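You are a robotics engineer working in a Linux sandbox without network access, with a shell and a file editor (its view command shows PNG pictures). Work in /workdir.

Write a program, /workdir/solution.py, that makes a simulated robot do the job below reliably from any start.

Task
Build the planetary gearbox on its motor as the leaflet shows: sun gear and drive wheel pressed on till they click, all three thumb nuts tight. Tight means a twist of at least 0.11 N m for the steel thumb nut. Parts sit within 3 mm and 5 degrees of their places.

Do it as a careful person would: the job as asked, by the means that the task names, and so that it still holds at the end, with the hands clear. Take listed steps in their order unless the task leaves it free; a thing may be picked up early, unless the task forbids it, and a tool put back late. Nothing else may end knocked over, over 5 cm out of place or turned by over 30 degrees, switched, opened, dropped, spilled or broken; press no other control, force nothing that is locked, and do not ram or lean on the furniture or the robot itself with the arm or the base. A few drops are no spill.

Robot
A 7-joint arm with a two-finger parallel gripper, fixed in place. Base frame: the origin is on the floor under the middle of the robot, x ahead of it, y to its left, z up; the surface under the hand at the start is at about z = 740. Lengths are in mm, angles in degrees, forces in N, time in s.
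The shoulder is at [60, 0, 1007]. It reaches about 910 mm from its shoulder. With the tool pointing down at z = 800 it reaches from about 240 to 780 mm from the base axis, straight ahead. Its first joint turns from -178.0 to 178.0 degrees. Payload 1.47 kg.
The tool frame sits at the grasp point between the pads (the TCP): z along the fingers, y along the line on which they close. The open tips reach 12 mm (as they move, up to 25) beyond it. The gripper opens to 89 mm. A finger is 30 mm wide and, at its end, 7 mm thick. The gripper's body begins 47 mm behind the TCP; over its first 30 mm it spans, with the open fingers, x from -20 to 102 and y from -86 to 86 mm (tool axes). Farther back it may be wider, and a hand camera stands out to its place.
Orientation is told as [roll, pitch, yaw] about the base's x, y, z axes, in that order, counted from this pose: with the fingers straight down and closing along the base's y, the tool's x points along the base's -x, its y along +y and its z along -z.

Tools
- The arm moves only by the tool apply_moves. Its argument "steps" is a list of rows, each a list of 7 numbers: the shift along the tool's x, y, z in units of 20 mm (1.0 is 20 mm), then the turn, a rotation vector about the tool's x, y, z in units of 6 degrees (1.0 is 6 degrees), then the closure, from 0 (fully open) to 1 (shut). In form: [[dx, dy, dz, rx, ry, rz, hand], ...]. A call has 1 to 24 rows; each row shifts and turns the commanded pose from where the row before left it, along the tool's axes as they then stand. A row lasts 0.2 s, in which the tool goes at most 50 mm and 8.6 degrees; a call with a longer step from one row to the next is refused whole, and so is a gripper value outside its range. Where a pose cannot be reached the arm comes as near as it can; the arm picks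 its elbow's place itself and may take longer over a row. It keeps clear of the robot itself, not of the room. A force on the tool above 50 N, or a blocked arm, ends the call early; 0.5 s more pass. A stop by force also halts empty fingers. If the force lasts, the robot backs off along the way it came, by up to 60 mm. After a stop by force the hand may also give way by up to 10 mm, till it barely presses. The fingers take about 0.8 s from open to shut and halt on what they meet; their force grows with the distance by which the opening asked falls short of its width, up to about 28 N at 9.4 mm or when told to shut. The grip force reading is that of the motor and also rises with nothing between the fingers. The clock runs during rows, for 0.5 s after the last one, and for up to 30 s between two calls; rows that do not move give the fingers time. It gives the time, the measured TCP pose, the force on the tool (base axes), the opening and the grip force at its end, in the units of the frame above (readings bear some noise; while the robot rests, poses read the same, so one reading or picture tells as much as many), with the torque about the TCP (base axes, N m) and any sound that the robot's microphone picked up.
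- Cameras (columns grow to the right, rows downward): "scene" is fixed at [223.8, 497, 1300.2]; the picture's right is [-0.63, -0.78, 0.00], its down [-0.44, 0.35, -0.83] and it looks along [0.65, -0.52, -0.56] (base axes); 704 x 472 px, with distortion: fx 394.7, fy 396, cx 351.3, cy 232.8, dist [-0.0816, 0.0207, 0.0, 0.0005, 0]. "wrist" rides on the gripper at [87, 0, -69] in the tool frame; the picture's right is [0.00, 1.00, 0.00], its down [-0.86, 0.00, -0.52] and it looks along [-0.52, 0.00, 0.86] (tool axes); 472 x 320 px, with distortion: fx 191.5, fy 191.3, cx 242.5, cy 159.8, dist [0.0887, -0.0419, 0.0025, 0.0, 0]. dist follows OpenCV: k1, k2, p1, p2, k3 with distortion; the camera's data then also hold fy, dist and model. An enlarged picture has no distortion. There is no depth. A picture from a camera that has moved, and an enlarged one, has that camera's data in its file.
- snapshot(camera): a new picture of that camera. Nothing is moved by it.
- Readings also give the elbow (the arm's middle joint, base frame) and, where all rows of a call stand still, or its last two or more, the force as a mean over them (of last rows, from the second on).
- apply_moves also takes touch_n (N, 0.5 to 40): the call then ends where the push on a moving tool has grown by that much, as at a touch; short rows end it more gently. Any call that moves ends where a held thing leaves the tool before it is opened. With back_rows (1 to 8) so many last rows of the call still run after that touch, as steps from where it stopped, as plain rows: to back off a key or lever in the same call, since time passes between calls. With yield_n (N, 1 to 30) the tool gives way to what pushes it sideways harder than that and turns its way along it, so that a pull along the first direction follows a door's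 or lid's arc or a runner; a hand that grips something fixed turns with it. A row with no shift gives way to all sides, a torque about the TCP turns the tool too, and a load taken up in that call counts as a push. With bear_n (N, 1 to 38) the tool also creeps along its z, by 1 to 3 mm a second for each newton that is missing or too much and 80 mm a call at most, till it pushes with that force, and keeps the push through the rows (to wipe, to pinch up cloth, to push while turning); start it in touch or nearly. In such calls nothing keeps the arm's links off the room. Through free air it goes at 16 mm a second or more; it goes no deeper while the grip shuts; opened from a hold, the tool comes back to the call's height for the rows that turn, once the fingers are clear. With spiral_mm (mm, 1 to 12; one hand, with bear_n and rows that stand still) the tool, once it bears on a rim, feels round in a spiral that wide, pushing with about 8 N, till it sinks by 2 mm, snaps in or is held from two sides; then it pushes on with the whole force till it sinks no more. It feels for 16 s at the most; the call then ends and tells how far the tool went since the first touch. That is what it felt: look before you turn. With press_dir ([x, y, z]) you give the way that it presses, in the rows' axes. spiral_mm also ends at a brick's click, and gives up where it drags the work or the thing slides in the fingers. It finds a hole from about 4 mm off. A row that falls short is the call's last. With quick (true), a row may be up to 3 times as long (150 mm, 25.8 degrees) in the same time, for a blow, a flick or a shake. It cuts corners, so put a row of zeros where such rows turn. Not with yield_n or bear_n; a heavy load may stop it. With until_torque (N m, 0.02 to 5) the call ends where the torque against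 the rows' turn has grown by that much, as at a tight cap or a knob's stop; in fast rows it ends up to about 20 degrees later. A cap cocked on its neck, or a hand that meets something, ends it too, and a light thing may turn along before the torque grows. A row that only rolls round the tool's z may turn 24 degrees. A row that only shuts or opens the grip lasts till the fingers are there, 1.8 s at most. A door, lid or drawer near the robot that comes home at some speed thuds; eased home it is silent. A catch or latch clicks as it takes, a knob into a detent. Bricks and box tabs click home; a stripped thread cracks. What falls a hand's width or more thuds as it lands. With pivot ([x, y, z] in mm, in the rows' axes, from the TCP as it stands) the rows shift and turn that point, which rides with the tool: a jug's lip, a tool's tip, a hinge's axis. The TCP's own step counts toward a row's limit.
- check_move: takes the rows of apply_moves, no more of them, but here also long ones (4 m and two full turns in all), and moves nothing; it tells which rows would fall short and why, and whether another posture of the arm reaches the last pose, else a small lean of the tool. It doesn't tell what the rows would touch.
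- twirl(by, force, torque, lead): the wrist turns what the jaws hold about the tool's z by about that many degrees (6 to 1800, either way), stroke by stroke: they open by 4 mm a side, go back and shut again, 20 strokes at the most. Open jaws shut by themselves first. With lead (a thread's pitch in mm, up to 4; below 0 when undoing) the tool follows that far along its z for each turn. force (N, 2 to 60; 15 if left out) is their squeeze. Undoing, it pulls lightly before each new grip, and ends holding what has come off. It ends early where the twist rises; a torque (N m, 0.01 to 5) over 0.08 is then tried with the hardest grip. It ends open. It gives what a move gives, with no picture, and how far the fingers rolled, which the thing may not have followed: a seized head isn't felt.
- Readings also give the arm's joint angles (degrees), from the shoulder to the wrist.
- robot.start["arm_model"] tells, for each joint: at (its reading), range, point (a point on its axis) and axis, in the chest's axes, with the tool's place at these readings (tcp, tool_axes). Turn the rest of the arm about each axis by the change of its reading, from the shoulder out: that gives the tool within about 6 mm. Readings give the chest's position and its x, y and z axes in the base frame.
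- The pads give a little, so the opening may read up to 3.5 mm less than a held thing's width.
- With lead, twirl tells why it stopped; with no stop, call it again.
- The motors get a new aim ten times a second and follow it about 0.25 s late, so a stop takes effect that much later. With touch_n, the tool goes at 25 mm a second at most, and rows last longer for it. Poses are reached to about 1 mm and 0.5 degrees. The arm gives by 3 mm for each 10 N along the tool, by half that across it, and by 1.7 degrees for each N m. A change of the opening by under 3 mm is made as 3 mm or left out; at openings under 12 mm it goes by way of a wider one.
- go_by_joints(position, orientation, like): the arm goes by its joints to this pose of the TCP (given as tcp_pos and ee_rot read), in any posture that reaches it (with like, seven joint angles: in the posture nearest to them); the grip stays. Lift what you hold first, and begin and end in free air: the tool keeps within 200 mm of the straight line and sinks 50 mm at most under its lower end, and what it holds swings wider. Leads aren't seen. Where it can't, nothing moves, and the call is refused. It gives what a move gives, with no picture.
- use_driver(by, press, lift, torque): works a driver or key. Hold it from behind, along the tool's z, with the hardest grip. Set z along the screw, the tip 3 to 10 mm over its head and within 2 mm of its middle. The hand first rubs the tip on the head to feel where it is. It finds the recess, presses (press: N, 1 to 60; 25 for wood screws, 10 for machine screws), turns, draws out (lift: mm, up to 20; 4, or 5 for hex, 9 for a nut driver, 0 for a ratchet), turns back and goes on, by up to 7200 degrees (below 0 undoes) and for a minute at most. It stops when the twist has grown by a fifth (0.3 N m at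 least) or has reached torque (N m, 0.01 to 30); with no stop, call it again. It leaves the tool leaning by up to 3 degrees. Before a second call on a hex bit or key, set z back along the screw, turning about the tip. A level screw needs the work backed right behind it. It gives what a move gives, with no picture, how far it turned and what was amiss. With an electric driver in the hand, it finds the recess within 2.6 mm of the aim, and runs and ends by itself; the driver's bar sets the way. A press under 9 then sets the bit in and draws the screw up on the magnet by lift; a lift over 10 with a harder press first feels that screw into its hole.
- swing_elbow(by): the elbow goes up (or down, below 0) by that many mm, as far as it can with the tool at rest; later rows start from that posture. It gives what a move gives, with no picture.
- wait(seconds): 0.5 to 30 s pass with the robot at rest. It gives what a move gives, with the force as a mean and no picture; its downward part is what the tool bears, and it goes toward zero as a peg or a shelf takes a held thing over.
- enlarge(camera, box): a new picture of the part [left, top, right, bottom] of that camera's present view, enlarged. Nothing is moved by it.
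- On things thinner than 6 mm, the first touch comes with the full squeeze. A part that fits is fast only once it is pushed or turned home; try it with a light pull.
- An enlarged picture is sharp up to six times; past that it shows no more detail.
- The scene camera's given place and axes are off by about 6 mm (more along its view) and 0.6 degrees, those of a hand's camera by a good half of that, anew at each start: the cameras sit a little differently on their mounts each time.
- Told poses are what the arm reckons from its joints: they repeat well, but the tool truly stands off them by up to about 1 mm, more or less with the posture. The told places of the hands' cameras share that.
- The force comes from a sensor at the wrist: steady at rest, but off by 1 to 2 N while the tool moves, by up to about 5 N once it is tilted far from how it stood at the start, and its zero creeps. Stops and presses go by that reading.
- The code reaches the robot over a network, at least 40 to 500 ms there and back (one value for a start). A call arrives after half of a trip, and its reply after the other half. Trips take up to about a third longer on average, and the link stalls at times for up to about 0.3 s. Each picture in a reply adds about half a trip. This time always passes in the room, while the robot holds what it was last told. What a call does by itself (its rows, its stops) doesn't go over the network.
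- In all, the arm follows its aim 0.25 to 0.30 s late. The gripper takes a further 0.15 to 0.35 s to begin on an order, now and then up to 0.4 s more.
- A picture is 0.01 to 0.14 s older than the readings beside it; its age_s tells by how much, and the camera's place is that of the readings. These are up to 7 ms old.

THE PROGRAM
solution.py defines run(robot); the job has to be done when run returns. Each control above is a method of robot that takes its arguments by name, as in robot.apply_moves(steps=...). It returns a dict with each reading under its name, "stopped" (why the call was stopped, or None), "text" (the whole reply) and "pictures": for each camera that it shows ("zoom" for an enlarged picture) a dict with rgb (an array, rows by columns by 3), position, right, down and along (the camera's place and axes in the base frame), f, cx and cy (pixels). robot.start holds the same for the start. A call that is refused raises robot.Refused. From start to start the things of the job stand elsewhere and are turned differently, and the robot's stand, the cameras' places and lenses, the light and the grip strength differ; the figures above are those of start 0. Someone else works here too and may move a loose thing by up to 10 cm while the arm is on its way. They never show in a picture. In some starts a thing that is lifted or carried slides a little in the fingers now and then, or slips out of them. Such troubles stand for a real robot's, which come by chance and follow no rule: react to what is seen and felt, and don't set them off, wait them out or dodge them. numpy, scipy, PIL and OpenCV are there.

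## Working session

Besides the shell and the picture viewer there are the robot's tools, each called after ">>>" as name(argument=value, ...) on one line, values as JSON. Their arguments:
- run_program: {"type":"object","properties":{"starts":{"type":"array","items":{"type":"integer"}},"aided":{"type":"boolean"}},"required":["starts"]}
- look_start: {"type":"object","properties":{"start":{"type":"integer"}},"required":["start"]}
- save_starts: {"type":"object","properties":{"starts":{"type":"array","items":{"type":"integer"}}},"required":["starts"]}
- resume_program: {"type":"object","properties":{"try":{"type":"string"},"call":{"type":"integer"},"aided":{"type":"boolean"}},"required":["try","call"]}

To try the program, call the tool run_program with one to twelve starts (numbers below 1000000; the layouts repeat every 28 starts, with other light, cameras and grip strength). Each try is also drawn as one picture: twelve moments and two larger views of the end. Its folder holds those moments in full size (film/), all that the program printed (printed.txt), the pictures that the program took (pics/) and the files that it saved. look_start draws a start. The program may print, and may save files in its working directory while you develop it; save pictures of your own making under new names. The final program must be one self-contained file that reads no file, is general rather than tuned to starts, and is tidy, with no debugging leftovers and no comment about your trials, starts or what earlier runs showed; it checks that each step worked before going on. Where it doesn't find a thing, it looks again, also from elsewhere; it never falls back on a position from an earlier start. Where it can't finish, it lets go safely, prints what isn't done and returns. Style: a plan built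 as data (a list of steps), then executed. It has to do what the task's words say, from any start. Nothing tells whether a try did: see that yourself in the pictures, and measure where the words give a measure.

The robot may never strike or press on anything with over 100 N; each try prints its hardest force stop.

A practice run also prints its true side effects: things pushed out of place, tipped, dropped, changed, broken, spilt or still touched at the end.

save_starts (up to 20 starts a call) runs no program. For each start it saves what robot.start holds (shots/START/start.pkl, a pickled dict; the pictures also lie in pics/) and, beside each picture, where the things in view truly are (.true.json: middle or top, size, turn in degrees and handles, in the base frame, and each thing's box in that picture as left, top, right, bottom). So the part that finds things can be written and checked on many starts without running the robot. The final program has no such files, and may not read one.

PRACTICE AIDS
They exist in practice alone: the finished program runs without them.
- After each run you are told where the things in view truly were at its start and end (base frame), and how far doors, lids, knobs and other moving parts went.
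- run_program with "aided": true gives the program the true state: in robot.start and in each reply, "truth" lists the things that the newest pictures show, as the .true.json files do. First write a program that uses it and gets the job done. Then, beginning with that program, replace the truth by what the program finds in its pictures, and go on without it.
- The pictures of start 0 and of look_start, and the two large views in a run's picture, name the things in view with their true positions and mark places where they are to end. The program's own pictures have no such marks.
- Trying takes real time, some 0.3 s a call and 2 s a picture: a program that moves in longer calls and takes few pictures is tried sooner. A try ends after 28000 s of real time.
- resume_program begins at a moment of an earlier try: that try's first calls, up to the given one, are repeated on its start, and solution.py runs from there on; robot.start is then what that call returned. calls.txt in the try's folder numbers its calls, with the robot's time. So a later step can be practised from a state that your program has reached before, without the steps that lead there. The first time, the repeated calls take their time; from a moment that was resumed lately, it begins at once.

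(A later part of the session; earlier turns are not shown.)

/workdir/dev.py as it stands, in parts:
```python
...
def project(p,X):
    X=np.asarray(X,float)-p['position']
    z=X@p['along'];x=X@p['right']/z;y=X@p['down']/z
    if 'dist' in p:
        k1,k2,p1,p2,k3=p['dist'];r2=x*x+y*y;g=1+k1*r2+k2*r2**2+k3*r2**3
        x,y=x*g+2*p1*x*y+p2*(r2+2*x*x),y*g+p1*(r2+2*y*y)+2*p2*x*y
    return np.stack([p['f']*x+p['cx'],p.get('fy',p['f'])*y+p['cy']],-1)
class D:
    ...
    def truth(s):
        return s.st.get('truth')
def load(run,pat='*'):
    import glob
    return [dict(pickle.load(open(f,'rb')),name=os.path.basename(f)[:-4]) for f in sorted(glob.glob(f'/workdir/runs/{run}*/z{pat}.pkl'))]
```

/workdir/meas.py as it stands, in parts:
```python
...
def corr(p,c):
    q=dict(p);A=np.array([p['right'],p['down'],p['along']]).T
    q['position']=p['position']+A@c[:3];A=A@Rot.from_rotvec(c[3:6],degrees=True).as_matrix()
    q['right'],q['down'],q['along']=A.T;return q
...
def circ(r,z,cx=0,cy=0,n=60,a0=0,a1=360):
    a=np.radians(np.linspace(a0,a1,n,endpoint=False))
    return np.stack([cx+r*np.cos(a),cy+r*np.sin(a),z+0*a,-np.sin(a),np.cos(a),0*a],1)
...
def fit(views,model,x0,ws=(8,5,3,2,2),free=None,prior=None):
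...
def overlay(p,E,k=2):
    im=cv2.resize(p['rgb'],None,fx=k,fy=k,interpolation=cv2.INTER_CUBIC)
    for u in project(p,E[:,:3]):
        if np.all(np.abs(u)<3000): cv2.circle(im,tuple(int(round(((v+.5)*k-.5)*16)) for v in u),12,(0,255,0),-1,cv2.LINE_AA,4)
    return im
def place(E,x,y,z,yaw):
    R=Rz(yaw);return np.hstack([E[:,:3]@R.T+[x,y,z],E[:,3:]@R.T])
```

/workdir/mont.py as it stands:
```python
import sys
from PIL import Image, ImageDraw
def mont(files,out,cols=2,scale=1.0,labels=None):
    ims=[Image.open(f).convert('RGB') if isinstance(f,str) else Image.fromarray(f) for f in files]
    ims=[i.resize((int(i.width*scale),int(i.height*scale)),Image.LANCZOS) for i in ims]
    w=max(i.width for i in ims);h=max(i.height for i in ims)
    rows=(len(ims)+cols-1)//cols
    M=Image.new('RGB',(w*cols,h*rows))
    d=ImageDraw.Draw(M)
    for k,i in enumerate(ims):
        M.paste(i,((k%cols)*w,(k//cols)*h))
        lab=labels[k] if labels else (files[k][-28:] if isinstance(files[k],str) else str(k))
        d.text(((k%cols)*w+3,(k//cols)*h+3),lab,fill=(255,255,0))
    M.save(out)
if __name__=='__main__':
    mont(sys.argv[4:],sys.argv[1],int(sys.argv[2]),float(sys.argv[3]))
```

View /workdir/tmp/a.png

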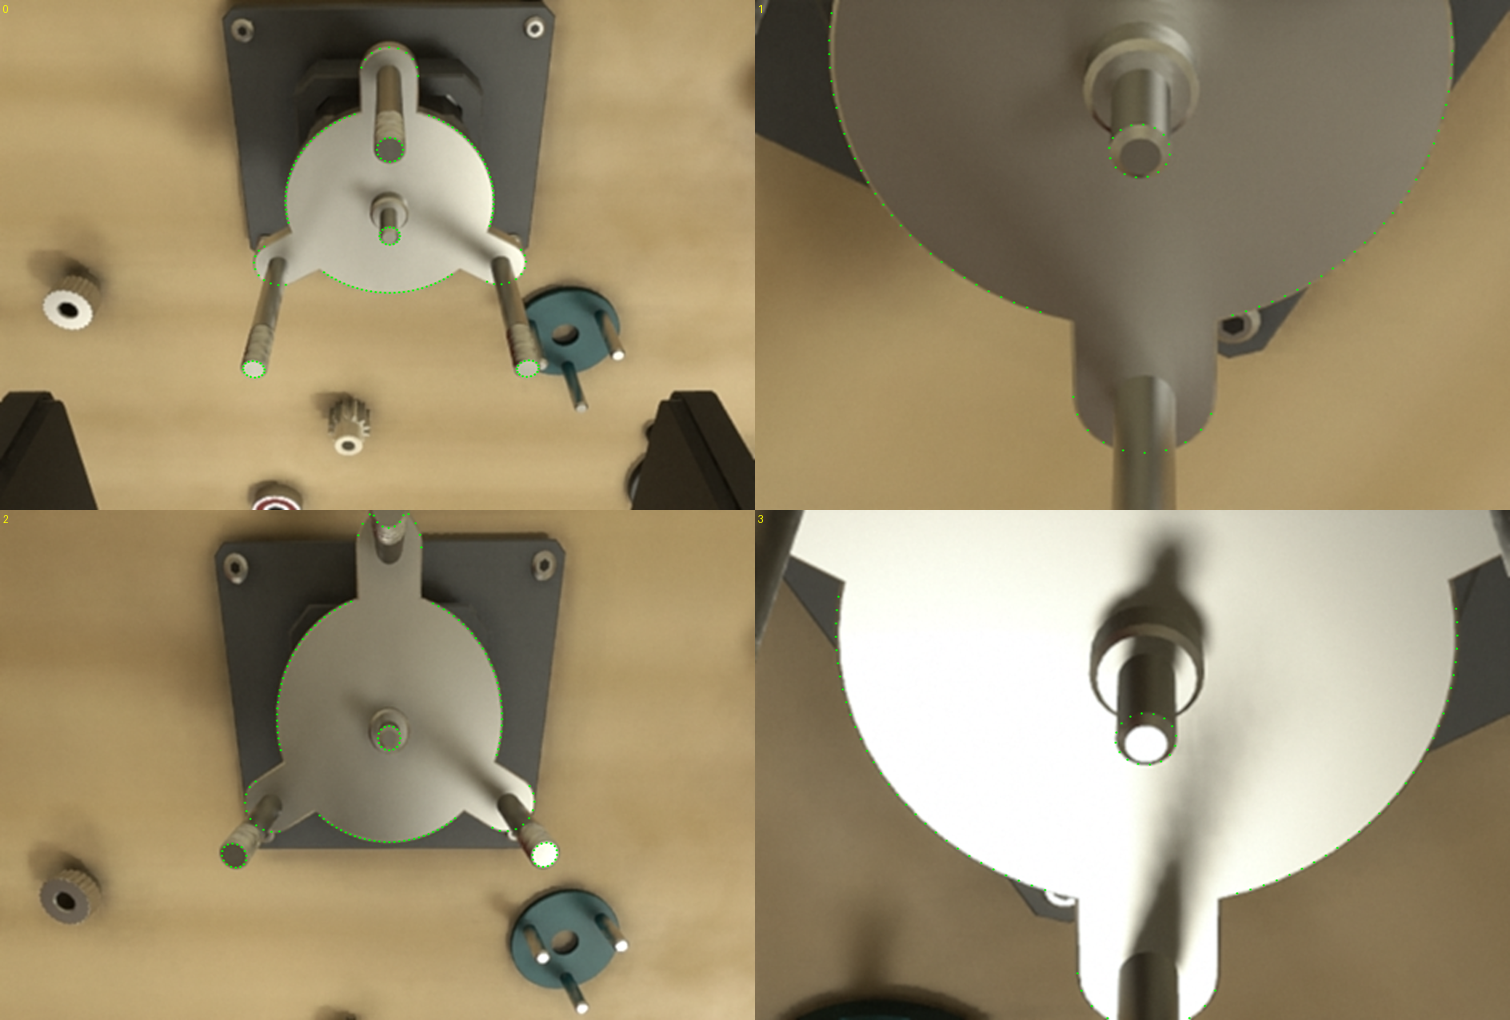

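```bash
cd /workdir; cat > m2.py <<'EOF'
from meas import *; from mont import mont
cal=pickle.load(open('tmp/cal.pkl','rb'));cc=np.array([cal['c%d'%i] for i in range(6)])
Z={z['name'][5:]:corr(z,cc) for z in load('005') if 'motor' not in z['name']}
ims=[]
def run(name,x,build,stages,top=None):
    V=[Z[name+'_top'],Z[name+'_obl']]
    def model(x,v): return v,place(np.vstack(build(x)),x['x'],x['y'],0,x['yaw'])
    print(name)
    for ws,free in stages: x=fit(V,model,x,ws,free)
    ims.extend(overlay(*model(x,v),k=1) for v in V);return x
def tri(r,z,R,n=16): return [circ(r,z,R*np.cos(a),R*np.sin(a),n) for a in np.radians([0,120,240])]
P=['x','y','yaw']
S=[((14,8,5),P),((5,3,2,2),None)]
def auto(name,x,build,per):
    V=[Z[name+'_top'],Z[name+'_obl']];best=None
    for yaw in np.arange(0,per,per/30):
      for dx in np.arange(-1.5,1.6,.5):
        for dy in np.arange(-1.5,1.6,.5):
            E=place(np.vstack(build(x)),x['x']+dx,x['y']+dy,0,yaw);s=0
            for v in V:
                if 'g' not in v:
                    im=cv2.GaussianBlur(np.sqrt(v['rgb'].astype(np.float32)),(0,0),2);v['g']=np.sqrt(np.linalg.norm(np.dstack([cv2.Sobel(im,-1,1,0),cv2.Sobel(im,-1,0,1)]),axis=2))
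                u=project(v,E[:,:3]).astype(np.float32);s+=cv2.remap(v['g'],u[None,:,0],u[None,:,1],1).mean()
            if best is None or s>best[0]:best=(s,yaw,x['x']+dx,x['y']+dy)
    x=dict(x,yaw=best[1],x=best[2],y=best[3]);return run(name,x,build,[((6,4),P),((4,3,2,2),None)])
auto('carrier',dict(x=519,y=34,r=19.5,z=743.5,rh=5,R=15,rp=1.6,zp=767),lambda x:[circ(x['r'],x['z']),circ(x['rh'],x['z'],n=30)]+tri(x['rp'],x['zp'],x['R']),120)
auto('out',dict(x=369,y=-157,r=19.5,z=745,rh=2.6,R=15,rs=3.3,zs=776),lambda x:[circ(x['r'],x['z']),circ(x['rs'],x['zs'],n=30)]+tri(x['rh'],x['z'],x['R']),120)
def lug(x): return [circ(x['rl'],x['z'],x['R']*np.cos(np.radians(a)),x['R']*np.sin(np.radians(a)),14,a-90,a+90) for a in(0,120,240)]+[circ(x['r'],x['z'],n=24,a0=a+17,a1=a+103) for a in(0,120,240)]+tri(x['rh'],x['z'],x['R'])
auto('ring',dict(x=596,y=-66,r=27.4,z=769,rh=3.5,R=35.5,rl=7,ri=24.3),lambda x:lug(x)+[circ(x['ri'],x['z'])],120)
auto('cover',dict(x=428,y=-29,r=27.4,z=744,rh=3.5,R=35.5,rl=7,ro=14.5,ri=11.3,zb=754,rc=5,zc=749),lambda x:lug(x)+[circ(x['ri'],x['zb']),circ(x['ro'],x['zb']),circ(x['rc'],x['zc'])],120)
auto('bearing',dict(x=422,y=150,z=747,r1=9.4,r2=5.9,r3=4.6,r4=10.4),lambda x:[circ(x[k],x['z']) for k in('r1','r2','r3','r4')],1)
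auto('nut',dict(x=540,y=211,z=756,r1=8.2,r2=3.6),lambda x:[circ(x[k],x['z']) for k in('r1','r2')],1)
auto('wheel',dict(x=756,y=-68,z=757,r1=10),lambda x:[circ(x[k],x['z']) for k in('r1',)],1)
def teeth(x,z):
    o=[]
    for a in range(0,360,30):
        for s in(-1,1):
            p=np.array([x['ra'],s*x['wa'],z]);q=np.array([x['rb'],s*x['wb'],z]);t=(q-p)/np.linalg.norm(q-p)
            o.append(place(np.hstack([np.linspace(p,q,4),np.tile(t,(4,1))]),0,0,0,a))
    return o
auto('sun',dict(x=708,y=19,z=750,rh=2.7,rr=6,ra=7,wa=.8,rb=8.3,wb=.4),lambda x:[circ(x['rh'],x['z'])]+[circ(x['rr'],x['z'],n=3,a0=a+11,a1=a+23) for a in range(0,360,30)]+teeth(x,x['z']),30)
auto('planet',dict(x=476,y=116,z=758,zt=750,rh=3,ro=5.3,ra=7,wa=.8,rb=8.3,wb=.4),lambda x:[circ(x['rh'],x['z']),circ(x['ro'],x['z'])]+teeth(x,x['zt']),30)
mont(ims,'tmp/a.png',4,0.9)
EOF
python3 m2.py
```

```text
carrier
{'x': 518.19, 'y': 35.49, 'yaw': 68.5} medres 1.56 n 161
{'x': 518.9, 'y': 35.13, 'r': 19.79, 'z': 744.99, 'rh': 5.21, 'R': 15.02, 'rp': 1.82, 'zp': 768.25, 'yaw': 69.99} medres 0.37 n 172
out
{'x': 367.97, 'y': -155.35, 'yaw': 15.71} medres 1.09 n 171
{'x': 369.2, 'y': -155.48, 'r': 19.78, 'z': 747.84, 'rh': 2.8, 'R': 15.02, 'rs': 3.27, 'zs': 777.3, 'yaw': 16.15} medres 0.34 n 249
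ring
{'x': 597.99, 'y': -63.96, 'yaw': 89.46} medres 1.66 n 152
{'x': 598.45, 'y': -64.01, 'r': 27.26, 'z': 769.05, 'rh': 3.67, 'R': 35.57, 'rl': 6.79, 'ri': 24.02, 'yaw': 89.78} medres 0.51 n 115
cover
{'x': 428.18, 'y': -28.61, 'yaw': 40.06} medres 1.62 n 227
{'x': 428.0, 'y': -28.58, 'r': 27.44, 'z': 743.13, 'rh': 3.48, 'R': 36.74, 'rl': 6.42, 'ro': 14.37, 'ri': 11.45, 'zb': 752.93, 'rc': 5.21, 'zc': 748.65, 'yaw': 40.15} medres 0.55 n 181
bearing
{'x': 421.08, 'y': 151.13, 'yaw': 0.85} medres 1.97 n 336
{'x': 421.2, 'y': 151.13, 'z': 747.15, 'r1': 9.69, 'r2': 5.96, 'r3': 4.66, 'r4': 10.72, 'yaw': 0.83} medres 0.20 n 297
nut
{'x': 539.36, 'y': 211.98, 'yaw': 0.24} medres 1.38 n 132
{'x': 539.23, 'y': 212.09, 'z': 756.08, 'r1': 8.42, 'r2': 3.8, 'yaw': 0.38} medres 0.24 n 121
wheel
{'x': 756.21, 'y': -66.36, 'yaw': 0.71} medres 0.75 n 92
{'x': 756.23, 'y': -66.39, 'z': 757.64, 'r1': 10.02, 'yaw': 0.83} medres 0.18 n 88
sun
{'x': 708.09, 'y': 20.16, 'yaw': 4.16} medres 1.08 n 273
{'x': 708.11, 'y': 20.14, 'z': 750.01, 'rh': 2.63, 'rr': 6.08, 'ra': 0.59, 'wa': 4.54, 'rb': 7.99, 'wb': 0.7, 'yaw': 1.63} medres 0.25 n 174
planet
{'x': 475.99, 'y': 117.57, 'yaw': 12.6} medres 1.30 n 265
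{'x': 475.99, 'y': 117.53, 'z': 758.65, 'zt': 749.79, 'rh': 2.88, 'ro': 5.31, 'ra': 1.83, 'wa': 1.79, 'rb': 9.59, 'wb': 0.23, 'yaw': 12.0} medres 0.44 n 167
```

View /workdir/tmp/a.png

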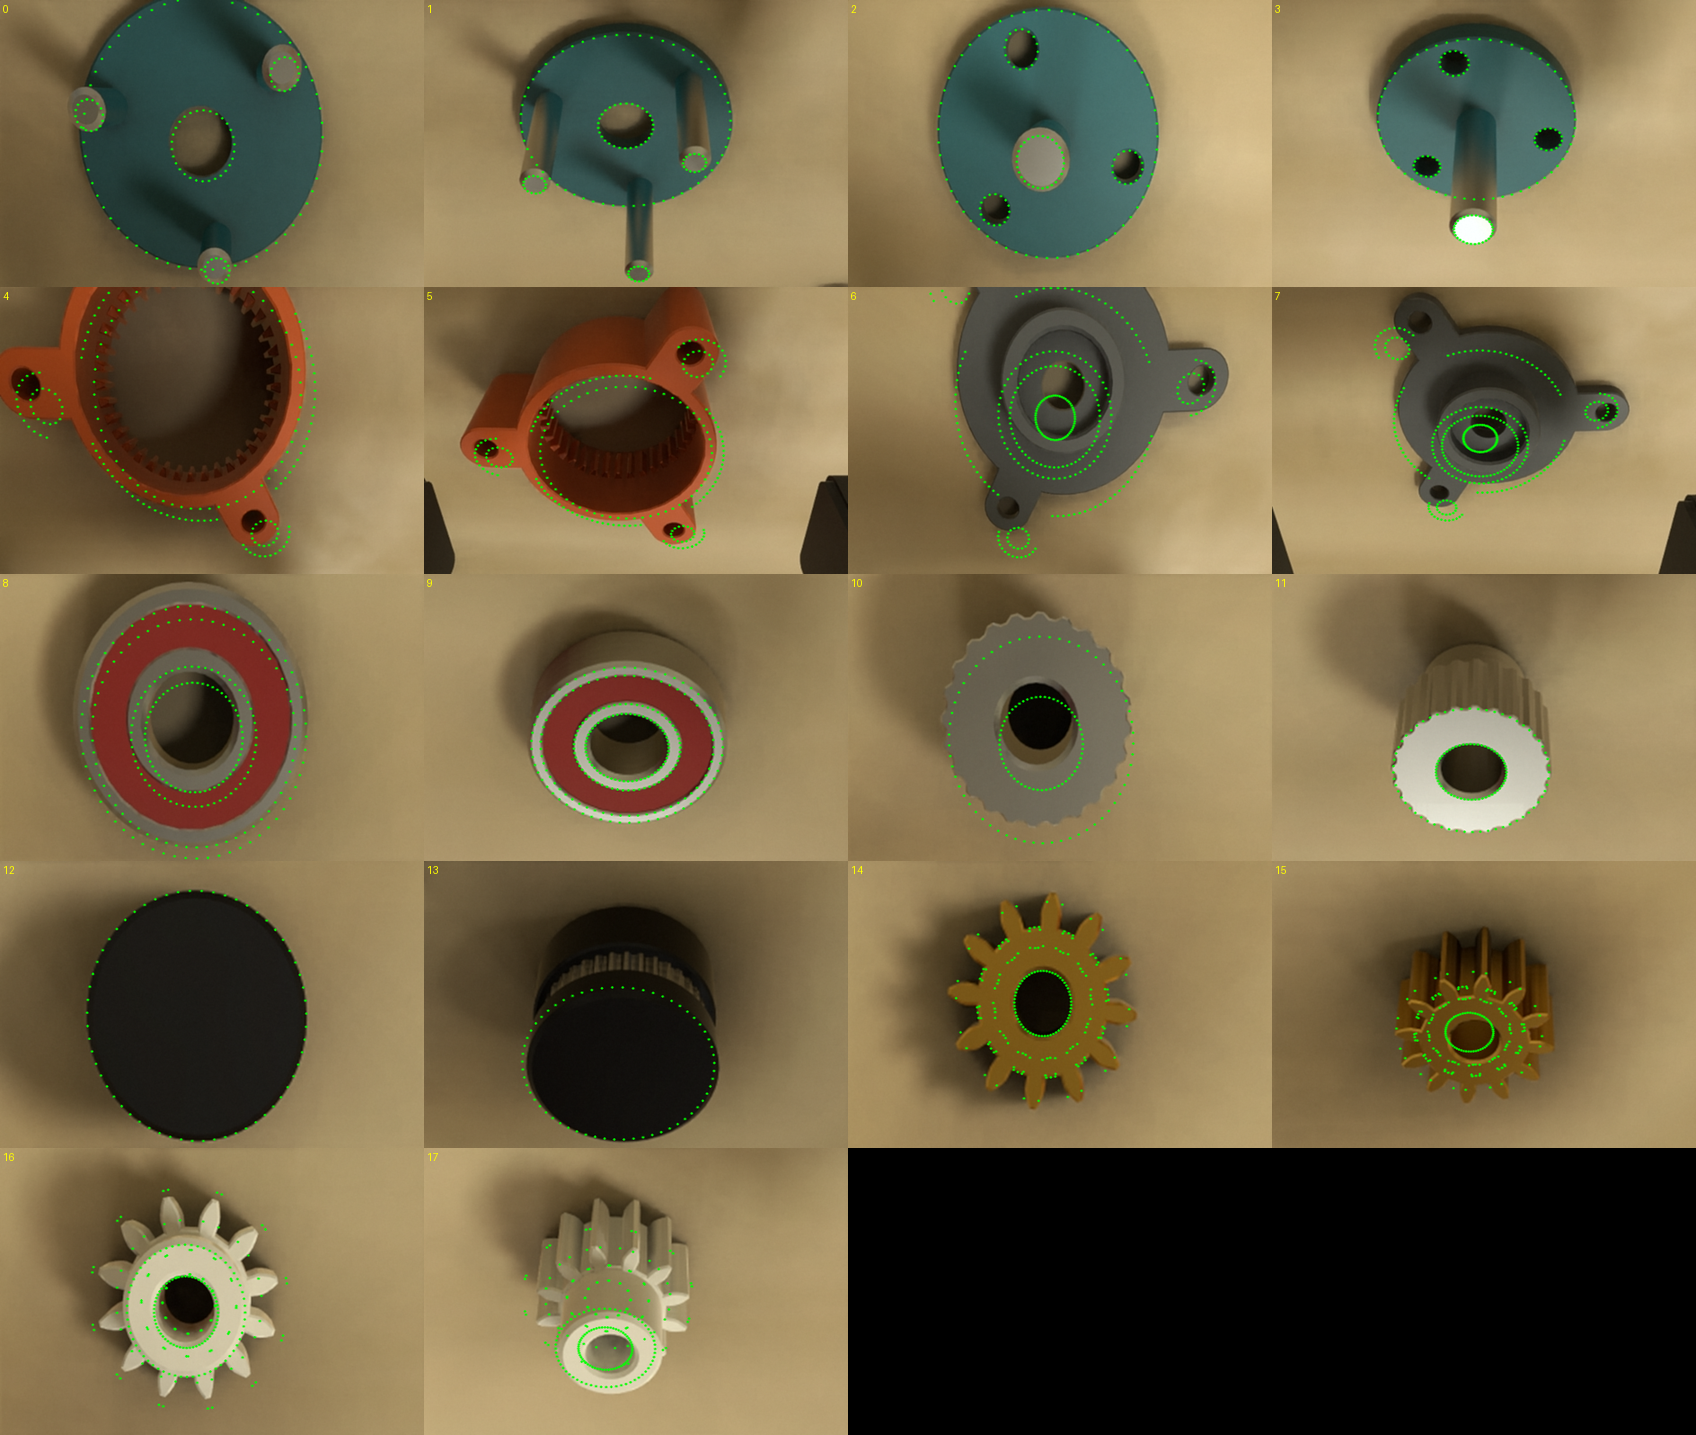

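```bash
mkdir -p /workdir/src; cd /workdir/src; cat > a_head.py <<'EOF'
"""Builds the planetary gearbox on its motor, in the order of the leaflet.

Lengths are in mm, angles in degrees, forces in N.  A pose is a 4 x 4 matrix.  Parts are found by fitting
their outlines to enlarged pictures of the wrist camera.
"""
from dataclasses import dataclass, field

import cv2
import numpy as np
from scipy.spatial.transform import Rotation


class Trouble(Exception):
    """A step did not work."""


# ---------------------------------------------------------------------------------------------- geometry

def pose(position=(0, 0, 0), turn=(0, 0, 0)):
    """The pose at a position, turned by a rotation vector."""
    matrix = np.eye(4)
    matrix[:3, :3] = Rotation.from_rotvec(turn, degrees=True).as_matrix()
    matrix[:3, 3] = position
    return matrix


def upright(position=(0, 0, 0), yaw=0.0):
    return pose(position, (0, 0, yaw))


def shifted(frame, shift):
    """The pose moved along the base's axes."""
    return pose(shift) @ frame


def raised(frame, by):
    return shifted(frame, (0, 0, by))


def inverse(frame):
    return np.linalg.inv(frame)


def transform(frame, points):
    return np.asarray(points, float) @ frame[:3, :3].T + frame[:3, 3]


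def turn_of(frame):
    return Rotation.from_matrix(frame[:3, :3]).as_rotvec(degrees=True)


def yaw_of(frame):
    return bearing(frame[:2, 0])


def lean_of(frame):
    """The angle between a pose's z and the vertical."""
    return np.degrees(np.arccos(np.clip(frame[2, 2], -1, 1)))


def bearing(vector):
    return np.degrees(np.arctan2(vector[1], vector[0]))


def polar(radius, angle, z=0.0):
    return np.array([radius * np.cos(np.radians(angle)), radius * np.sin(np.radians(angle)), z])


def wrap(angle, period=360.0):
    return (angle + period / 2) % period - period / 2


def apart(a, b):
    """The level distance between two poses."""
    return np.linalg.norm(a[:2, 3] - b[:2, 3])


def tool_pose(position, heading, tilt=0.0):
    """Fingers down, the camera's side toward `heading`, the finger tips swung that way by `tilt`."""
    return upright(position, heading) @ pose(turn=(0, -tilt, 0)) @ pose(turn=(180, 0, 0))


def tilt_of(tool):
    return np.degrees(np.arcsin(np.clip(tool[2, 0], -1, 1)))
EOF
cat > d_arm.py <<'EOF'


# --------------------------------------------------------------------------------------------------- arm

FULL_OPENING = 89.0
WRIST_LIMIT = 158.0
ZERO_TURN = pose(turn=(0, 180, 0))


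def tip_length(opening):
    """How far the finger tips reach beyond the TCP: they swing on links 55 mm long."""
    return np.sqrt(55.0 ** 2 - (opening / 2 - 8.9) ** 2) - 30.0


class Arm:
    """Moves the tool and keeps the latest readings."""

    def __init__(self, robot):
        self.robot = robot
        self.reading = robot.start
        self.aim = self.pose
        self.closure = 0.0
        self.sounds = []
        self.shoulder = np.array([60.0, 0.0, 1007.0])

    @property
    def pose(self):
        turn = Rotation.from_euler("xyz", self.reading["ee_rot"], degrees=True).as_rotvec(degrees=True)
        return pose(self.reading["tcp_pos"], turn) @ ZERO_TURN

    @property
    def force(self):
        return np.array(self.reading.get("mean force", self.reading["ft_force"]))

    @property
    def opening(self):
        return self.reading["gripper_width"]

    def azimuth(self, position):
        return bearing(position[:2] - self.shoulder[:2])

    def wrist_turn(self, tool):
        """The heading counted from straight outward, which is about what the last joint has to turn."""
        return wrap(yaw_of(tool) - self.azimuth(tool[:3, 3]))

    def spare_reach(self, tool):
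        """How far the arm is from being stretched out or folded up at this pose."""
        x, y, z = transform(inverse(tool), self.shoulder)
        span = np.hypot(np.hypot(x, y) - 76.0, z + 247.0)
        return min(648.8 - span, span - 170.0)

    def take(self, reading, aim=None):
        """Notes a reply.  Without `aim`, the commanded pose is taken to be the measured one."""
        self.reading = reading
        self.aim = self.pose if aim is None else aim
        return reading["stopped"]

    def follow(self, path, rest=0, **options):
        """Runs through the poses, one row each; tells why it was stopped, if it was."""
        path = list(path) + [path[-1] if path else self.aim] * rest
        for first in range(0, len(path), 24):
            rows, last = [], self.aim
            for target in path[first:first + 24]:
                step = inverse(last) @ target
                rows.append([*map(float, step[:3, 3] / 20), *map(float, turn_of(step) / 6), self.closure])
                last = target
            reading = self.robot.apply_moves(steps=rows, **options)
            if self.take(reading, None if reading["stopped"] else last):
                return reading["stopped"]
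        return None

    def line(self, target, step=30.0, turn=7.0, start=None):
        """The poses of a straight way to the target."""
        start = self.aim if start is None else start
        shift, rotation = target[:3, 3] - start[:3, 3], turn_of(target @ inverse(start))
        count = int(max(1, np.ceil(np.linalg.norm(shift) / step), np.ceil(np.linalg.norm(rotation) / turn)))
        spin = pose(turn=turn_of(start))
        return [pose(start[:3, 3] + shift * k / count, rotation * k / count) @ spin for k in range(1, count + 1)]

    def swing(self, target, start=None):
        """The poses of a way round the shoulder on which the wrist stays within its range."""
        def coordinates(tool):
            position = tool[:3, 3]
            return np.array([np.linalg.norm(position[:2] - self.shoulder[:2]), self.azimuth(position), position[2],
                             self.wrist_turn(tool), tilt_of(tool)])

        first, last = coordinates(self.aim if start is None else start), coordinates(target)
        radius, azimuth, height, wrist, tilt = change = last - first
        length = np.linalg.norm([radius, np.radians(azimuth) * max(first[0], last[0]), height])
        count = int(max(1, np.ceil(length / 42), np.ceil(np.hypot(azimuth + wrist, tilt) / 8)))
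        path = []
        for k in range(1, count):
            radius, azimuth, height, wrist, tilt = first + change * k / count
            path.append(tool_pose(polar(radius, azimuth, height) + self.shoulder * (1, 1, 0), azimuth + wrist, tilt))
        return path + [target]

    def unwind(self, target):
        """Goes by the joints to the target, with the elbow upright."""
        like = [self.azimuth(target[:3, 3]), 10, 0, 100, 0, 70, -self.wrist_turn(target)]
        angles = Rotation.from_matrix((target @ ZERO_TURN)[:3, :3]).as_euler("xyz", degrees=True)
        reading = self.robot.go_by_joints(position=target[:3, 3].tolist(), orientation=angles.tolist(),
                                          like=[float(angle) for angle in like])
        self.take(reading, None if reading["stopped"] else target)

    def grip(self, opening, rest=0):
        self.closure = float(np.clip(1 - opening / FULL_OPENING, 0, 1))
        return self.follow([], rest=1 + rest)
EOF
cd /workdir; cat > build.sh <<'EOF'
#!/bin/bash
cd /workdir; cat src/[a-z]_*.py > gb.py
EOF
chmod +x build.sh; ./build.sh
cat > solution.py <<'EOF'
import sys; sys.path.insert(0,'/workdir')
from gb import *
import pickle,time
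def run(robot):
    a=Arm(robot);az0=a.azimuth(a.pose[:3,3]);out=[]
    t0=time.time()
    w=robot.start['pictures']['wrist']
    for i,d in enumerate([0,-30,-60,30,60]):
        az=az0+d
        if abs(az)>110 or az>75: continue
        T=tool_pose(polar(520,az,1000)+[60,0,0],az,31)
        if i==0: a.unwind(T);a.follow([],rest=1)
        else: a.follow(a.swing(T),rest=1)
        print(az,a.reading['tcp_pos'],T[:3,3].round(1),a.reading['joint angles'],a.reading['stopped'],a.reading['clock'],time.time()-t0)
        pics=[];truth={}
        for r in range(2):
            for c in range(3):
                box=[28+c*138,r*100,28+c*138+148,r*100+104]
                rr=robot.enlarge(camera='wrist',box=box);pics.append(rr['pictures']['zoom'])
                for t in rr.get('truth',[]): truth[(t['name'],tuple(t['centre']))]=t
        rr=robot.enlarge(camera='wrist',box=[0,0,472,320])
        out.append(dict(pics=pics,wide=rr['pictures']['zoom'],truth=list(truth.values()),tool=a.pose))
    pickle.dump(out,open('survey.pkl','wb'))
EOF
```

```text
(no output)
```

>>> run_program(starts=[11,22,108,47], aided=true)

```text
start 11: the program ran to its end; ended at 26 s after 33 calls; force stops 0; side effects: none; picture: runs/006_start11/film.png
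truly, at the start (base frame, mm): planet carrier middle [712.0, -155.0, 754.0], turned 78.0 degrees; planet gear middle [726.0, -58.0, 749.0], turned 58.0 degrees; planet gear middle [813.0, 15.0, 749.0], turned 18.0 degrees; planet gear middle [543.0, 197.0, 749.0], turned 49.0 degrees; ring gear middle [798.0, 216.0, 754.0], turned -150.0 degrees; output carrier middle [691.0, 206.0, 758.0], turned 105.0 degrees; gearbox cover middle [626.0, -216.0, 747.0], turned -176.0 degrees; output bearing middle [781.0, -156.0, 743.0], turned 80.0 degrees; sun gear middle [635.0, 213.0, 745.0], turned -9.0 degrees; steel thumb nut middle [717.0, 129.0, 748.0], turned -59.0 degrees; steel thumb nut middle [674.0, -74.0, 748.0], turned 137.0 degrees; steel thumb nut middle [859.0, 330.0, 748.0], turned -95.0 degrees; filament drive wheel middle [570.0, 9.0, 749.0], turned 160.0 degrees
truly, at the end (base frame, mm): planet carrier middle [712.0, -155.0, 754.0], turned 78.0 degrees; planet gear middle [726.0, -58.0, 749.0], turned 58.0 degrees; planet gear middle [813.0, 15.0, 749.0], turned 18.0 degrees; planet gear middle [543.0, 197.0, 749.0], turned 49.0 degrees; ring gear middle [798.0, 216.0, 754.0], turned -150.0 degrees; output carrier middle [691.0, 206.0, 758.0], turned 105.0 degrees; gearbox cover middle [626.0, -216.0, 747.0], turned -176.0 degrees; output bearing middle [781.0, -156.0, 743.0], turned 80.0 degrees; sun gear middle [635.0, 213.0, 745.0], turned -9.0 degrees; steel thumb nut middle [717.0, 129.0, 748.0], turned -59.0 degrees; steel thumb nut middle [674.0, -74.0, 748.0], turned 137.0 degrees; steel thumb nut middle [859.0, 330.0, 748.0], turned -95.0 degrees; filament drive wheel middle [570.0, 9.0, 749.0], turned 160.0 degrees
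30.42692411697563 [508.2, 263.2, 999.8] [ 508.4  263.3 1000. ] [-11.7, -12.8, 41.6, 134.0, 18.7, 25.5, -13.7] None 4.6 3.298503875732422
0.4269241169756306 [580.2, 3.0, 999.7] [ 580.     3.9 1000. ] [-30.2, -11.1, 30.3, 134.3, 12.6, 24.6, -9.3] None 9.8 10.28406286239624
-29.57307588302437 [512.4, -257.5, 1000.2] [ 512.3 -256.6 1000. ] [-44.7, -9.8, 14.9, 134.1, 5.8, 24.7, -4.6] None 15.1 17.21711230278015
60.42692411697563 [316.3, 451.4, 998.7] [ 316.6  452.3 1000. ] [6.3, -16.0, 53.1, 133.8, 27.6, 26.7, -20.3] None 22.9 25.326897144317627

start 22: the program ran to its end; ended at 12 s after 25 calls; force stops 0; side effects: none; picture: runs/006_start22/film.png
truly, at the start (base frame, mm): planet carrier middle [661.0, -342.0, 754.0], turned 54.0 degrees; planet gear middle [460.0, -294.0, 749.0], turned -160.0 degrees; planet gear middle [551.0, -310.0, 749.0], turned -164.0 degrees; planet gear middle [407.0, -404.0, 749.0], turned -132.0 degrees; ring gear middle [355.0, -301.0, 754.0], turned -31.0 degrees; output carrier middle [300.0, -448.0, 758.0], turned -109.0 degrees; gearbox cover middle [494.0, -617.0, 747.0], turned -119.0 degrees; output bearing middle [330.0, -576.0, 743.0], turned -109.0 degrees; sun gear middle [605.0, -443.0, 745.0], turned 164.0 degrees; steel thumb nut middle [396.0, -609.0, 748.0], turned -18.0 degrees; steel thumb nut middle [589.0, -362.0, 748.0], turned -167.0 degrees; steel thumb nut middle [526.0, -343.0, 748.0], turned -123.0 degrees; filament drive wheel middle [616.0, -530.0, 749.0], turned -97.0 degrees
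truly, at the end (base frame, mm): planet carrier middle [661.0, -342.0, 754.0], turned 54.0 degrees; planet gear middle [460.0, -294.0, 749.0], turned -160.0 degrees; planet gear middle [551.0, -310.0, 749.0], turned -164.0 degrees; planet gear middle [407.0, -404.0, 749.0], turned -132.0 degrees; ring gear middle [355.0, -301.0, 754.0], turned -31.0 degrees; output carrier middle [300.0, -448.0, 758.0], turned -109.0 degrees; gearbox cover middle [494.0, -617.0, 747.0], turned -119.0 degrees; output bearing middle [330.0, -576.0, 743.0], turned -109.0 degrees; sun gear middle [605.0, -443.0, 745.0], turned 164.0 degrees; steel thumb nut middle [396.0, -609.0, 748.0], turned -18.0 degrees; steel thumb nut middle [589.0, -362.0, 748.0], turned -167.0 degrees; steel thumb nut middle [526.0, -343.0, 748.0], turned -123.0 degrees; filament drive wheel middle [616.0, -530.0, 749.0], turned -97.0 degrees
-91.42001595357672 [47.3, -519.6, 999.6] [  47.1 -519.8 1000. ] [-56.6, -11.7, -34.5, 134.3, -14.5, 24.8, 10.4] None 3.2 2.2596700191497803
-61.42001595357672 [309.7, -456.7, 1000.1] [ 308.8 -456.6 1000. ] [-39.3, -10.4, -21.9, 134.6, -9.0, 24.0, 6.9] None 6.9 8.087660551071167
-31.420015953576723 [505.0, -271.9, 1000.0] [ 503.8 -271.1 1000. ] [-22.2, -9.5, -9.1, 134.1, -3.2, 24.5, 2.2] None 10.7 14.499023675918579

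start 108: the program ran to its end; ended at 18 s after 41 calls; force stops 0; side effects: none; picture: runs/006_start108/film.png
truly, at the start (base frame, mm): planet carrier middle [623.0, 200.0, 754.0], turned -42.0 degrees; planet gear middle [622.0, 273.0, 749.0], turned 133.0 degrees; planet gear middle [571.0, 325.0, 749.0], turned 49.0 degrees; planet gear middle [500.0, 208.0, 749.0], turned -92.0 degrees; ring gear middle [562.0, -167.0, 754.0], turned -29.0 degrees; output carrier middle [484.0, 46.0, 758.0], turned 88.0 degrees; gearbox cover middle [583.0, -34.0, 747.0], turned 11.0 degrees; output bearing middle [491.0, 104.0, 743.0], turned 113.0 degrees; sun gear middle [719.0, 346.0, 745.0], turned 58.0 degrees; steel thumb nut middle [438.0, -43.0, 748.0], turned 160.0 degrees; steel thumb nut middle [407.0, 274.0, 748.0], turned -136.0 degrees; steel thumb nut middle [696.0, 284.0, 748.0], turned 171.0 degrees; filament drive wheel middle [694.0, 3.0, 749.0], turned -54.0 degrees; motor strap middle [557.0, -355.0, 744.0], turned -95.0 degrees; shaft coupler middle [642.0, -335.0, 752.0], turned 90.0 degrees; lift motor middle [542.0, -435.0, 770.0], turned -84.0 degrees
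truly, at the end (base frame, mm): planet carrier middle [623.0, 200.0, 754.0], turned -42.0 degrees; planet gear middle [622.0, 273.0, 749.0], turned 133.0 degrees; planet gear middle [571.0, 325.0, 749.0], turned 49.0 degrees; planet gear middle [500.0, 208.0, 749.0], turned -92.0 degrees; ring gear middle [562.0, -167.0, 754.0], turned -29.0 degrees; output carrier middle [484.0, 46.0, 758.0], turned 88.0 degrees; gearbox cover middle [583.0, -34.0, 747.0], turned 11.0 degrees; output bearing middle [491.0, 104.0, 743.0], turned 113.0 degrees; sun gear middle [719.0, 346.0, 745.0], turned 58.0 degrees; steel thumb nut middle [407.0, 274.0, 748.0], turned -136.0 degrees; steel thumb nut middle [696.0, 284.0, 748.0], turned 171.0 degrees; filament drive wheel middle [694.0, 3.0, 749.0], turned -54.0 degrees
-21.142951023208877 [545.1, -187.3, 1000.1] [ 545.  -187.6 1000. ] [19.7, -12.6, -40.4, 134.0, -17.6, 25.5, 12.8] None 4.3 3.4067792892456055
-51.14295102320888 [386.3, -406.2, 1000.0] [ 386.2 -404.9 1000. ] [1.3, -15.0, -51.5, 133.3, -25.1, 26.8, 18.2] None 7.2 8.781843662261963
-81.14295102320888 [139.5, -515.1, 999.4] [ 140.1 -513.8 1000. ] [-19.5, -18.7, -60.1, 132.8, -33.3, 28.5, 24.1] None 9.8 14.562745571136475
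8.857048976791123 [573.4, 79.6, 998.7] [ 573.8   80.1 1000. ] [36.2, -10.8, -27.2, 134.4, -10.8, 24.7, 8.0] None 15.1 21.274719715118408
38.85704897679112 [464.0, 326.5, 998.4] [ 464.9  326.2 1000. ] [50.6, -9.8, -11.6, 134.6, -4.5, 24.3, 3.3] None 17.8 26.762396335601807

start 47: the program ran to its end; ended at 31 s after 33 calls; force stops 0; side effects: none; picture: runs/006_start47/film.png
truly, at the start (base frame, mm): planet carrier middle [683.0, 215.0, 754.0], turned -150.0 degrees; planet gear middle [663.0, -62.0, 749.0], turned 26.0 degrees; planet gear middle [637.0, -19.0, 749.0], turned -120.0 degrees; planet gear middle [777.0, 315.0, 749.0], turned -138.0 degrees; ring gear middle [519.0, 46.0, 754.0], turned 115.0 degrees; output carrier middle [746.0, -142.0, 758.0], turned 35.0 degrees; gearbox cover middle [780.0, 27.0, 747.0], turned -162.0 degrees; output bearing middle [518.0, -149.0, 743.0], turned -43.0 degrees; sun gear middle [621.0, 374.0, 745.0], turned 62.0 degrees; steel thumb nut middle [719.0, 297.0, 748.0], turned 100.0 degrees; steel thumb nut middle [600.0, -78.0, 748.0], turned -91.0 degrees; steel thumb nut middle [770.0, 200.0, 748.0], turned 165.0 degrees; filament drive wheel middle [599.0, -152.0, 749.0], turned -37.0 degrees
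truly, at the end (base frame, mm): planet carrier middle [683.0, 215.0, 754.0], turned -150.0 degrees; planet gear middle [663.0, -62.0, 749.0], turned 26.0 degrees; planet gear middle [637.0, -19.0, 749.0], turned -120.0 degrees; planet gear middle [777.0, 315.0, 749.0], turned -138.0 degrees; ring gear middle [519.0, 46.0, 754.0], turned 115.0 degrees; output carrier middle [746.0, -142.0, 758.0], turned 35.0 degrees; gearbox cover middle [780.0, 27.0, 747.0], turned -162.0 degrees; sun gear middle [621.0, 374.0, 745.0], turned 62.0 degrees; steel thumb nut middle [719.0, 297.0, 748.0], turned 100.0 degrees; steel thumb nut middle [600.0, -78.0, 748.0], turned -91.0 degrees; steel thumb nut middle [770.0, 200.0, 748.0], turned 165.0 degrees; filament drive wheel middle [599.0, -152.0, 749.0], turned -37.0 degrees
20.0211291883452 [549.0, 178.2, 1000.1] [ 548.6  178.  1000. ] [-19.6, -12.3, 39.2, 134.1, 17.4, 25.2, -12.9] None 4.7 3.368145227432251
-9.9788708116548 [572.2, -90.0, 1000.0] [ 572.1  -90.1 1000. ] [-34.8, -10.6, 24.6, 134.4, 9.2, 24.5, -6.5] None 11.3 11.575688123703003
-39.9788708116548 [458.6, -334.8, 999.9] [ 458.5 -334.1 1000. ] [-53.1, -9.8, 12.9, 134.4, 5.6, 24.3, -4.6] None 17.8 19.224464893341064
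50.0211291883452 [394.3, 397.4, 998.6] [ 394.1  398.5 1000. ] [-0.9, -14.9, 50.1, 133.9, 24.1, 26.3, -17.6] None 26.9 28.516501665115356
```

```bash
cd /workdir; ls -la --time-style=full-iso runs/*/survey.pkl; df -h . | tail -1
```

```text
-rw-r--r-- 1 agent agent 15833876 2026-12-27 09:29:46.039331308 +0000 runs/006_start108/survey.pkl
-rw-r--r-- 1 agent agent 12666904 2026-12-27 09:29:48.115331214 +0000 runs/006_start11/survey.pkl
-rw-r--r-- 1 agent agent  9500659 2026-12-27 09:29:35.655331774 +0000 runs/006_start22/survey.pkl
-rw-r--r-- 1 agent agent 12667337 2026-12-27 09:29:50.975331086 +0000 runs/006_start47/survey.pkl
/dev/vda        252G  1.6G   80G   2% /
```

```bash
cd /workdir/src; cat > b_shapes.py <<'EOF'


# ------------------------------------------------------------------------------------- shapes of the parts

STUD_CIRCLE = 35.5
PIN_CIRCLE = 15.0
THIRDS = (0.0, 120.0, 240.0)


@dataclass
class Shape:
    """A part in its own frame: the origin is under its middle, z runs up its axis."""
    name: str
    radius: float
    height: float
    period: float           # the turn that maps it onto itself; 0 for a round part
    rims: list              # (radius, z) of the circles round its axis that show from above
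    solids: list            # (x, y, inner radius, outer radius, bottom, top) of the tubes that hide things
    paint: tuple            # (name of the colour, radius, z) of a circle on which that colour shows
    outlines: list = field(default_factory=list)    # further edges: rows of a point and its direction
    posts: list = field(default_factory=list)       # (x, y, radius, bottom, top) of smooth cylinders

    def edges(self, eye):
        """Points and directions of all edges, with the flanks of its cylinders as seen from `eye`."""
        rows = list(self.outlines) + [arc(radius, z) for radius, z in self.rims]
        for x, y, radius, bottom, top in self.posts:
            toward = eye[:2] - (x, y)
            distance = np.linalg.norm(toward)
            if distance > 0.25 * abs(eye[2] - top) + radius:
                for side in (-1, 1):
                    foot = polar(radius, bearing(toward) + side * np.degrees(np.arccos(radius / distance))) + (x, y, 0)
                    rows.append(stroke(foot + (0, 0, bottom), foot + (0, 0, top)))
        return np.vstack(rows)

    def hides(self, points, eye):
        """Which of the points this part hides from `eye`."""
        hidden = np.zeros(len(points), bool)
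        rays = eye - points
        rise = np.where(np.abs(rays[:, 2]) < 1e-6, 1e-6, rays[:, 2])
        square = np.maximum((rays[:, :2] ** 2).sum(1), 1e-9)
        for x, y, inner, outer, bottom, top in self.solids:
            ends = np.sort(np.clip((np.array([[bottom + 0.2], [top - 0.2]]) - points[:, 2]) / rise, 0, 1), axis=0)
            offset = points[:, :2] - (x, y)
            nearest = np.clip(-(offset * rays[:, :2]).sum(1) / square, *ends)
            reach = np.linalg.norm(offset + np.vstack([ends, nearest])[..., None] * rays[:, :2], axis=2)
            hidden |= (ends[1] > ends[0]) & (reach[2] < outer - 0.15) & (reach[:2].max(0) > inner + 0.15)
        return hidden


def arc(radius, z, centre=(0, 0), first=0.0, last=360.0):
    count = int(np.ceil((last - first) / 360 * np.clip(6 * radius, 20, 110)))
    angle = np.radians(first + (np.arange(count) + 0.5) * (last - first) / count)
    cos, sin = np.cos(angle), np.sin(angle)
    return np.stack([centre[0] + radius * cos, centre[1] + radius * sin, z + 0 * cos, -sin, cos, 0 * cos], 1)


def stroke(start, end, spacing=1.5):
    start, end = np.array(start, float), np.array(end, float)
    length = np.linalg.norm(end - start)
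    count = int(np.ceil(length / spacing))
    share = (np.arange(count)[:, None] + 0.5) / count
    return np.hstack([start + share * (end - start), np.tile((end - start) / length, (count, 1))])


def repeated(edges, period=120.0, first=0.0):
    """The edges, again and again round the axis."""
    edges = np.vstack(edges)
    turns = [upright(yaw=yaw)[:3, :3].T for yaw in np.arange(first, first + 360, period)]
    return np.vstack([np.hstack([edges[:, :3] @ turn, edges[:, 3:] @ turn]) for turn in turns])


def three(circle, *sizes):
    return [(*polar(circle, angle)[:2], *sizes) for angle in THIRDS]


def lugged_outline(z):
    """The outline that the motor's plate, the ring gear and the cover share."""
    return repeated([arc(27.35, z, first=17, last=103), arc(6.85, z, (STUD_CIRCLE, 0), -90, 90),
                     stroke((27.5, 6.85, z), (STUD_CIRCLE, 6.85, z)), stroke((27.5, -6.85, z), (STUD_CIRCLE, -6.85, z))])


def lugged_solids(inner, bottom, top):
    return ([(0, 0, inner, 27.35, bottom, top)] + three(STUD_CIRCLE, 3.6, 6.85, bottom, top)
            + three(28.5, -1, 4.5, bottom, top))


def tooth_outline(z):
    return repeated([stroke((r0, side * w0, z), (r1, side * w1, z), 0.5) for side in (-1, 1)
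                     for r0, w0, r1, w1 in ((6.4, 0.85, 7.4, 0.75), (7.4, 0.75, 8.4, 0.35))], 30)


MOTOR = Shape(
    "motor", 43, 43, 120, [(4.5, 4.0), (1.8, 15.0)],
    lugged_solids(-1, -3, 0) + three(STUD_CIRCLE, -1, 3, 0, 42.5) + [(0, 0, -1, 2.5, 0, 14.4), (0, 0, -1, 4.5, 0, 4)],
    ("steel", 18, 0), [lugged_outline(0), repeated([arc(2.35, 43.2, (STUD_CIRCLE, 0))])],
    three(STUD_CIRCLE, 3, 2, 42) + [(0, 0, 2.5, 5, 14)])
CARRIER = Shape(
    "planet carrier", 19.8, 27, 120, [(19.75, 3.8), (5.15, 3.8)],
    [(0, 0, 5.15, 19.75, 0, 3.8)] + three(PIN_CIRCLE, -1, 2.5, 0, 26.4), ("teal", 10, 3.8),
    [repeated([arc(1.8, 27, (PIN_CIRCLE, 0))])], three(PIN_CIRCLE, 2.5, 12, 26))
SUN = Shape(
    "sun gear", 8.7, 10, 30, [(2.7, 10)], [(0, 0, 2.6, 6.1, 0, 10)], ("brass", 4.5, 10),
    [tooth_outline(10), repeated([arc(6.05, 10, first=11, last=19)], 30)])
PLANET = Shape(
    "planet gear", 8.7, 18, 30, [(2.95, 18), (5.4, 18)], [(0, 0, 2.7, 5.8, 0, 17.7)], ("white", 4.2, 18),
    [tooth_outline(10)], [(0, 0, 5.8, 11, 17)])
RING = Shape(
    "ring gear", 42.5, 29, 120, [(24.0, 29)], lugged_solids(24, 0, 29), ("orange", 25.7, 29),
    [lugged_outline(29), repeated([arc(3.6, 29, (STUD_CIRCLE, 0))])])
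OUTPUT = Shape(
    "output carrier", 19.8, 36, 120, [(19.75, 6.5), (3.3, 36)], [(0, 0, -1, 19.75, 0, 6.5), (0, 0, -1, 4, 0, 35.4)],
    ("teal", 10, 6.5), [repeated([arc(2.8, 6.5, (PIN_CIRCLE, 0))])], [(0, 0, 4, 14, 35)])
COVER = Shape(
    "gearbox cover", 42.5, 14, 120, [(14.35, 14), (11.4, 14)], lugged_solids(5, 0, 4) + [(0, 0, 11.4, 14.35, 0, 14)],
    ("dark", 21, 4), [lugged_outline(4), repeated([arc(3.5, 4, (STUD_CIRCLE, 0))])])
BEARING = Shape(
    "output bearing", 11, 7, 0, [(10.7, 7), (9.65, 7), (5.95, 7), (4.6, 7)], [(0, 0, 4.2, 11, 0, 6.7)], ("red", 7.8, 7))
NUT = Shape(
    "steel thumb nut", 8.6, 16, 0, [(8.4, 16), (3.75, 16)], [(0, 0, 3.2, 8.4, 6, 16), (0, 0, 3.2, 6, 0, 6)],
    ("steel", 6, 16), posts=[(0, 0, 8.5, 6, 16)])
WHEEL = Shape(
    "drive wheel", 10, 17, 0, [(10, 16.6)], [(0, 0, -1, 10, 0, 16.6)], ("black", 6, 17), [arc(10, 0.4)])
KINDS = (MOTOR, RING, COVER, CARRIER, OUTPUT, BEARING, WHEEL, SUN, PLANET, NUT)
EOF
cat > c_vision.py <<'EOF'


# ------------------------------------------------------------------------------------------------ vision

class View:
    """An enlarged picture with the pose of its camera."""

    def __init__(self, picture, correction):
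        self.told = camera_pose(picture)
        self.camera = self.told @ correction
        self.focal, self.centre = picture["f"], np.array([picture["cx"], picture["cy"]])
        self.image = np.sqrt(picture["rgb"].astype(np.float32))
        self.smooth = cv2.GaussianBlur(self.image, (0, 0), 0.8)
        self.size = np.array(self.image.shape[1::-1])

    def project(self, points):
        """The pixels of points given in the camera's frame."""
        return self.focal * points[..., :2] / np.maximum(points[..., 2:], 1.0) + self.centre

    def pixels(self, points):
        return self.project(transform(inverse(self.camera), points))

    def shows(self, pixels, margin=2):
        return ((pixels > margin) & (pixels < self.size - 1 - margin)).all(-1)


def camera_pose(picture):
    matrix = np.eye(4)
    matrix[:3] = np.transpose([picture[key] for key in ("right", "down", "along", "position")])
    return matrix


def sample(image, pixels):
    pixels = pixels.astype(np.float32)
    return cv2.remap(image, pixels[..., 0], pixels[..., 1], cv2.INTER_LINEAR, borderMode=cv2.BORDER_REPLICATE)


class TopView:
    """Pictures from one camera place, laid flat on a level plane: level outlines then keep their shape."""

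    def __init__(self, views, low, high, z, grain):
        self.eye, self.low, self.z, self.grain = views[0].camera[:3, 3], np.array(low, float), z, grain
        xs, ys = (np.arange(a, b, grain) for a, b in zip(low, high))
        self.grid = np.stack(np.meshgrid(xs, ys), -1)
        points = np.dstack([self.grid, np.full(self.grid.shape[:2], z)])
        self.image = np.zeros(points.shape, np.float32)
        self.seen = np.zeros(points.shape[:2], bool)
        tensor = np.zeros(points.shape, np.float32)
        for view in views:
            pixels = view.pixels(points)
            inside = view.shows(pixels, 3)
            flat = sample(view.smooth, pixels)
            dx, dy = (cv2.Sobel(flat, -1, *order, scale=1 / 8) for order in ((1, 0), (0, 1)))
            tensor[inside] = np.stack([dx * dx - dy * dy, 2 * dx * dy, dx * dx + dy * dy], -1).sum(2)[inside]
            self.image[inside] = flat[inside]
            self.seen |= inside
        floor = 10 * np.median(tensor[self.seen, 2]) + 0.02 if self.seen.any() else 1.0
        self.lines = cv2.GaussianBlur(tensor[..., :2] / (tensor[..., 2:] + floor), (0, 0), 0.6)

    def scale(self, z):
        return (self.eye[2] - self.z) / (self.eye[2] - z)

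    def cells(self, xy, z):
        """Where points at height z show in this view."""
        return (self.eye[:2] + (xy - self.eye[:2]) * self.scale(z) - self.low) / self.grain

    def circle_map(self, radius, z):
        """For each place, how well a circle of this radius at height z round it follows edges."""
        radius = radius * self.scale(z) / self.grain
        span = np.arange(-int(radius) - 2, int(radius) + 3)
        x, y = np.meshgrid(span, span)
        weight = np.maximum(0, 1 - np.abs(np.hypot(x, y) - radius))
        angle = 2 * np.arctan2(y, x)
        fit = sum(cv2.filter2D(np.ascontiguousarray(self.lines[..., k]), -1, weight * part(angle) / weight.sum())
                  for k, part in enumerate((np.cos, np.sin)))
        return sample(fit, self.cells(self.grid, z))
EOF
cd ..; ./build.sh; cat > t1.py <<'EOF'
from gb import *; import pickle,glob,time
from mont import mont
ims=[]
for s,i in [(11,0),(22,1),(108,3),(47,0)]:
    S=pickle.load(open(f'runs/006_start{s}/survey.pkl','rb'))[i]
    V=[View(p,np.eye(4)) for p in S['pics']]
    e=V[0].camera[:3,3];t=time.time()
    tv=TopView(V,e[:2]-430,e[:2]+430,740,0.7);print(time.time()-t,V[0].focal,e)
    ims.append((tv.image**2).astype(np.uint8)[::-1].copy())
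mont(ims,'tmp/a.png',2,0.7)
EOF
python3 t1.py
```

```text
2.6621360778808594 582.3 [ 541.1  283.8 1103.4]
1.8966679573059082 582.3 [ 327.5 -491.7 1103.5]
1.9924421310424805 582.3 [ 610.5   85.8 1101.6]
1.9018046855926514 582.3 [ 584.2  192.9 1103.3]
```

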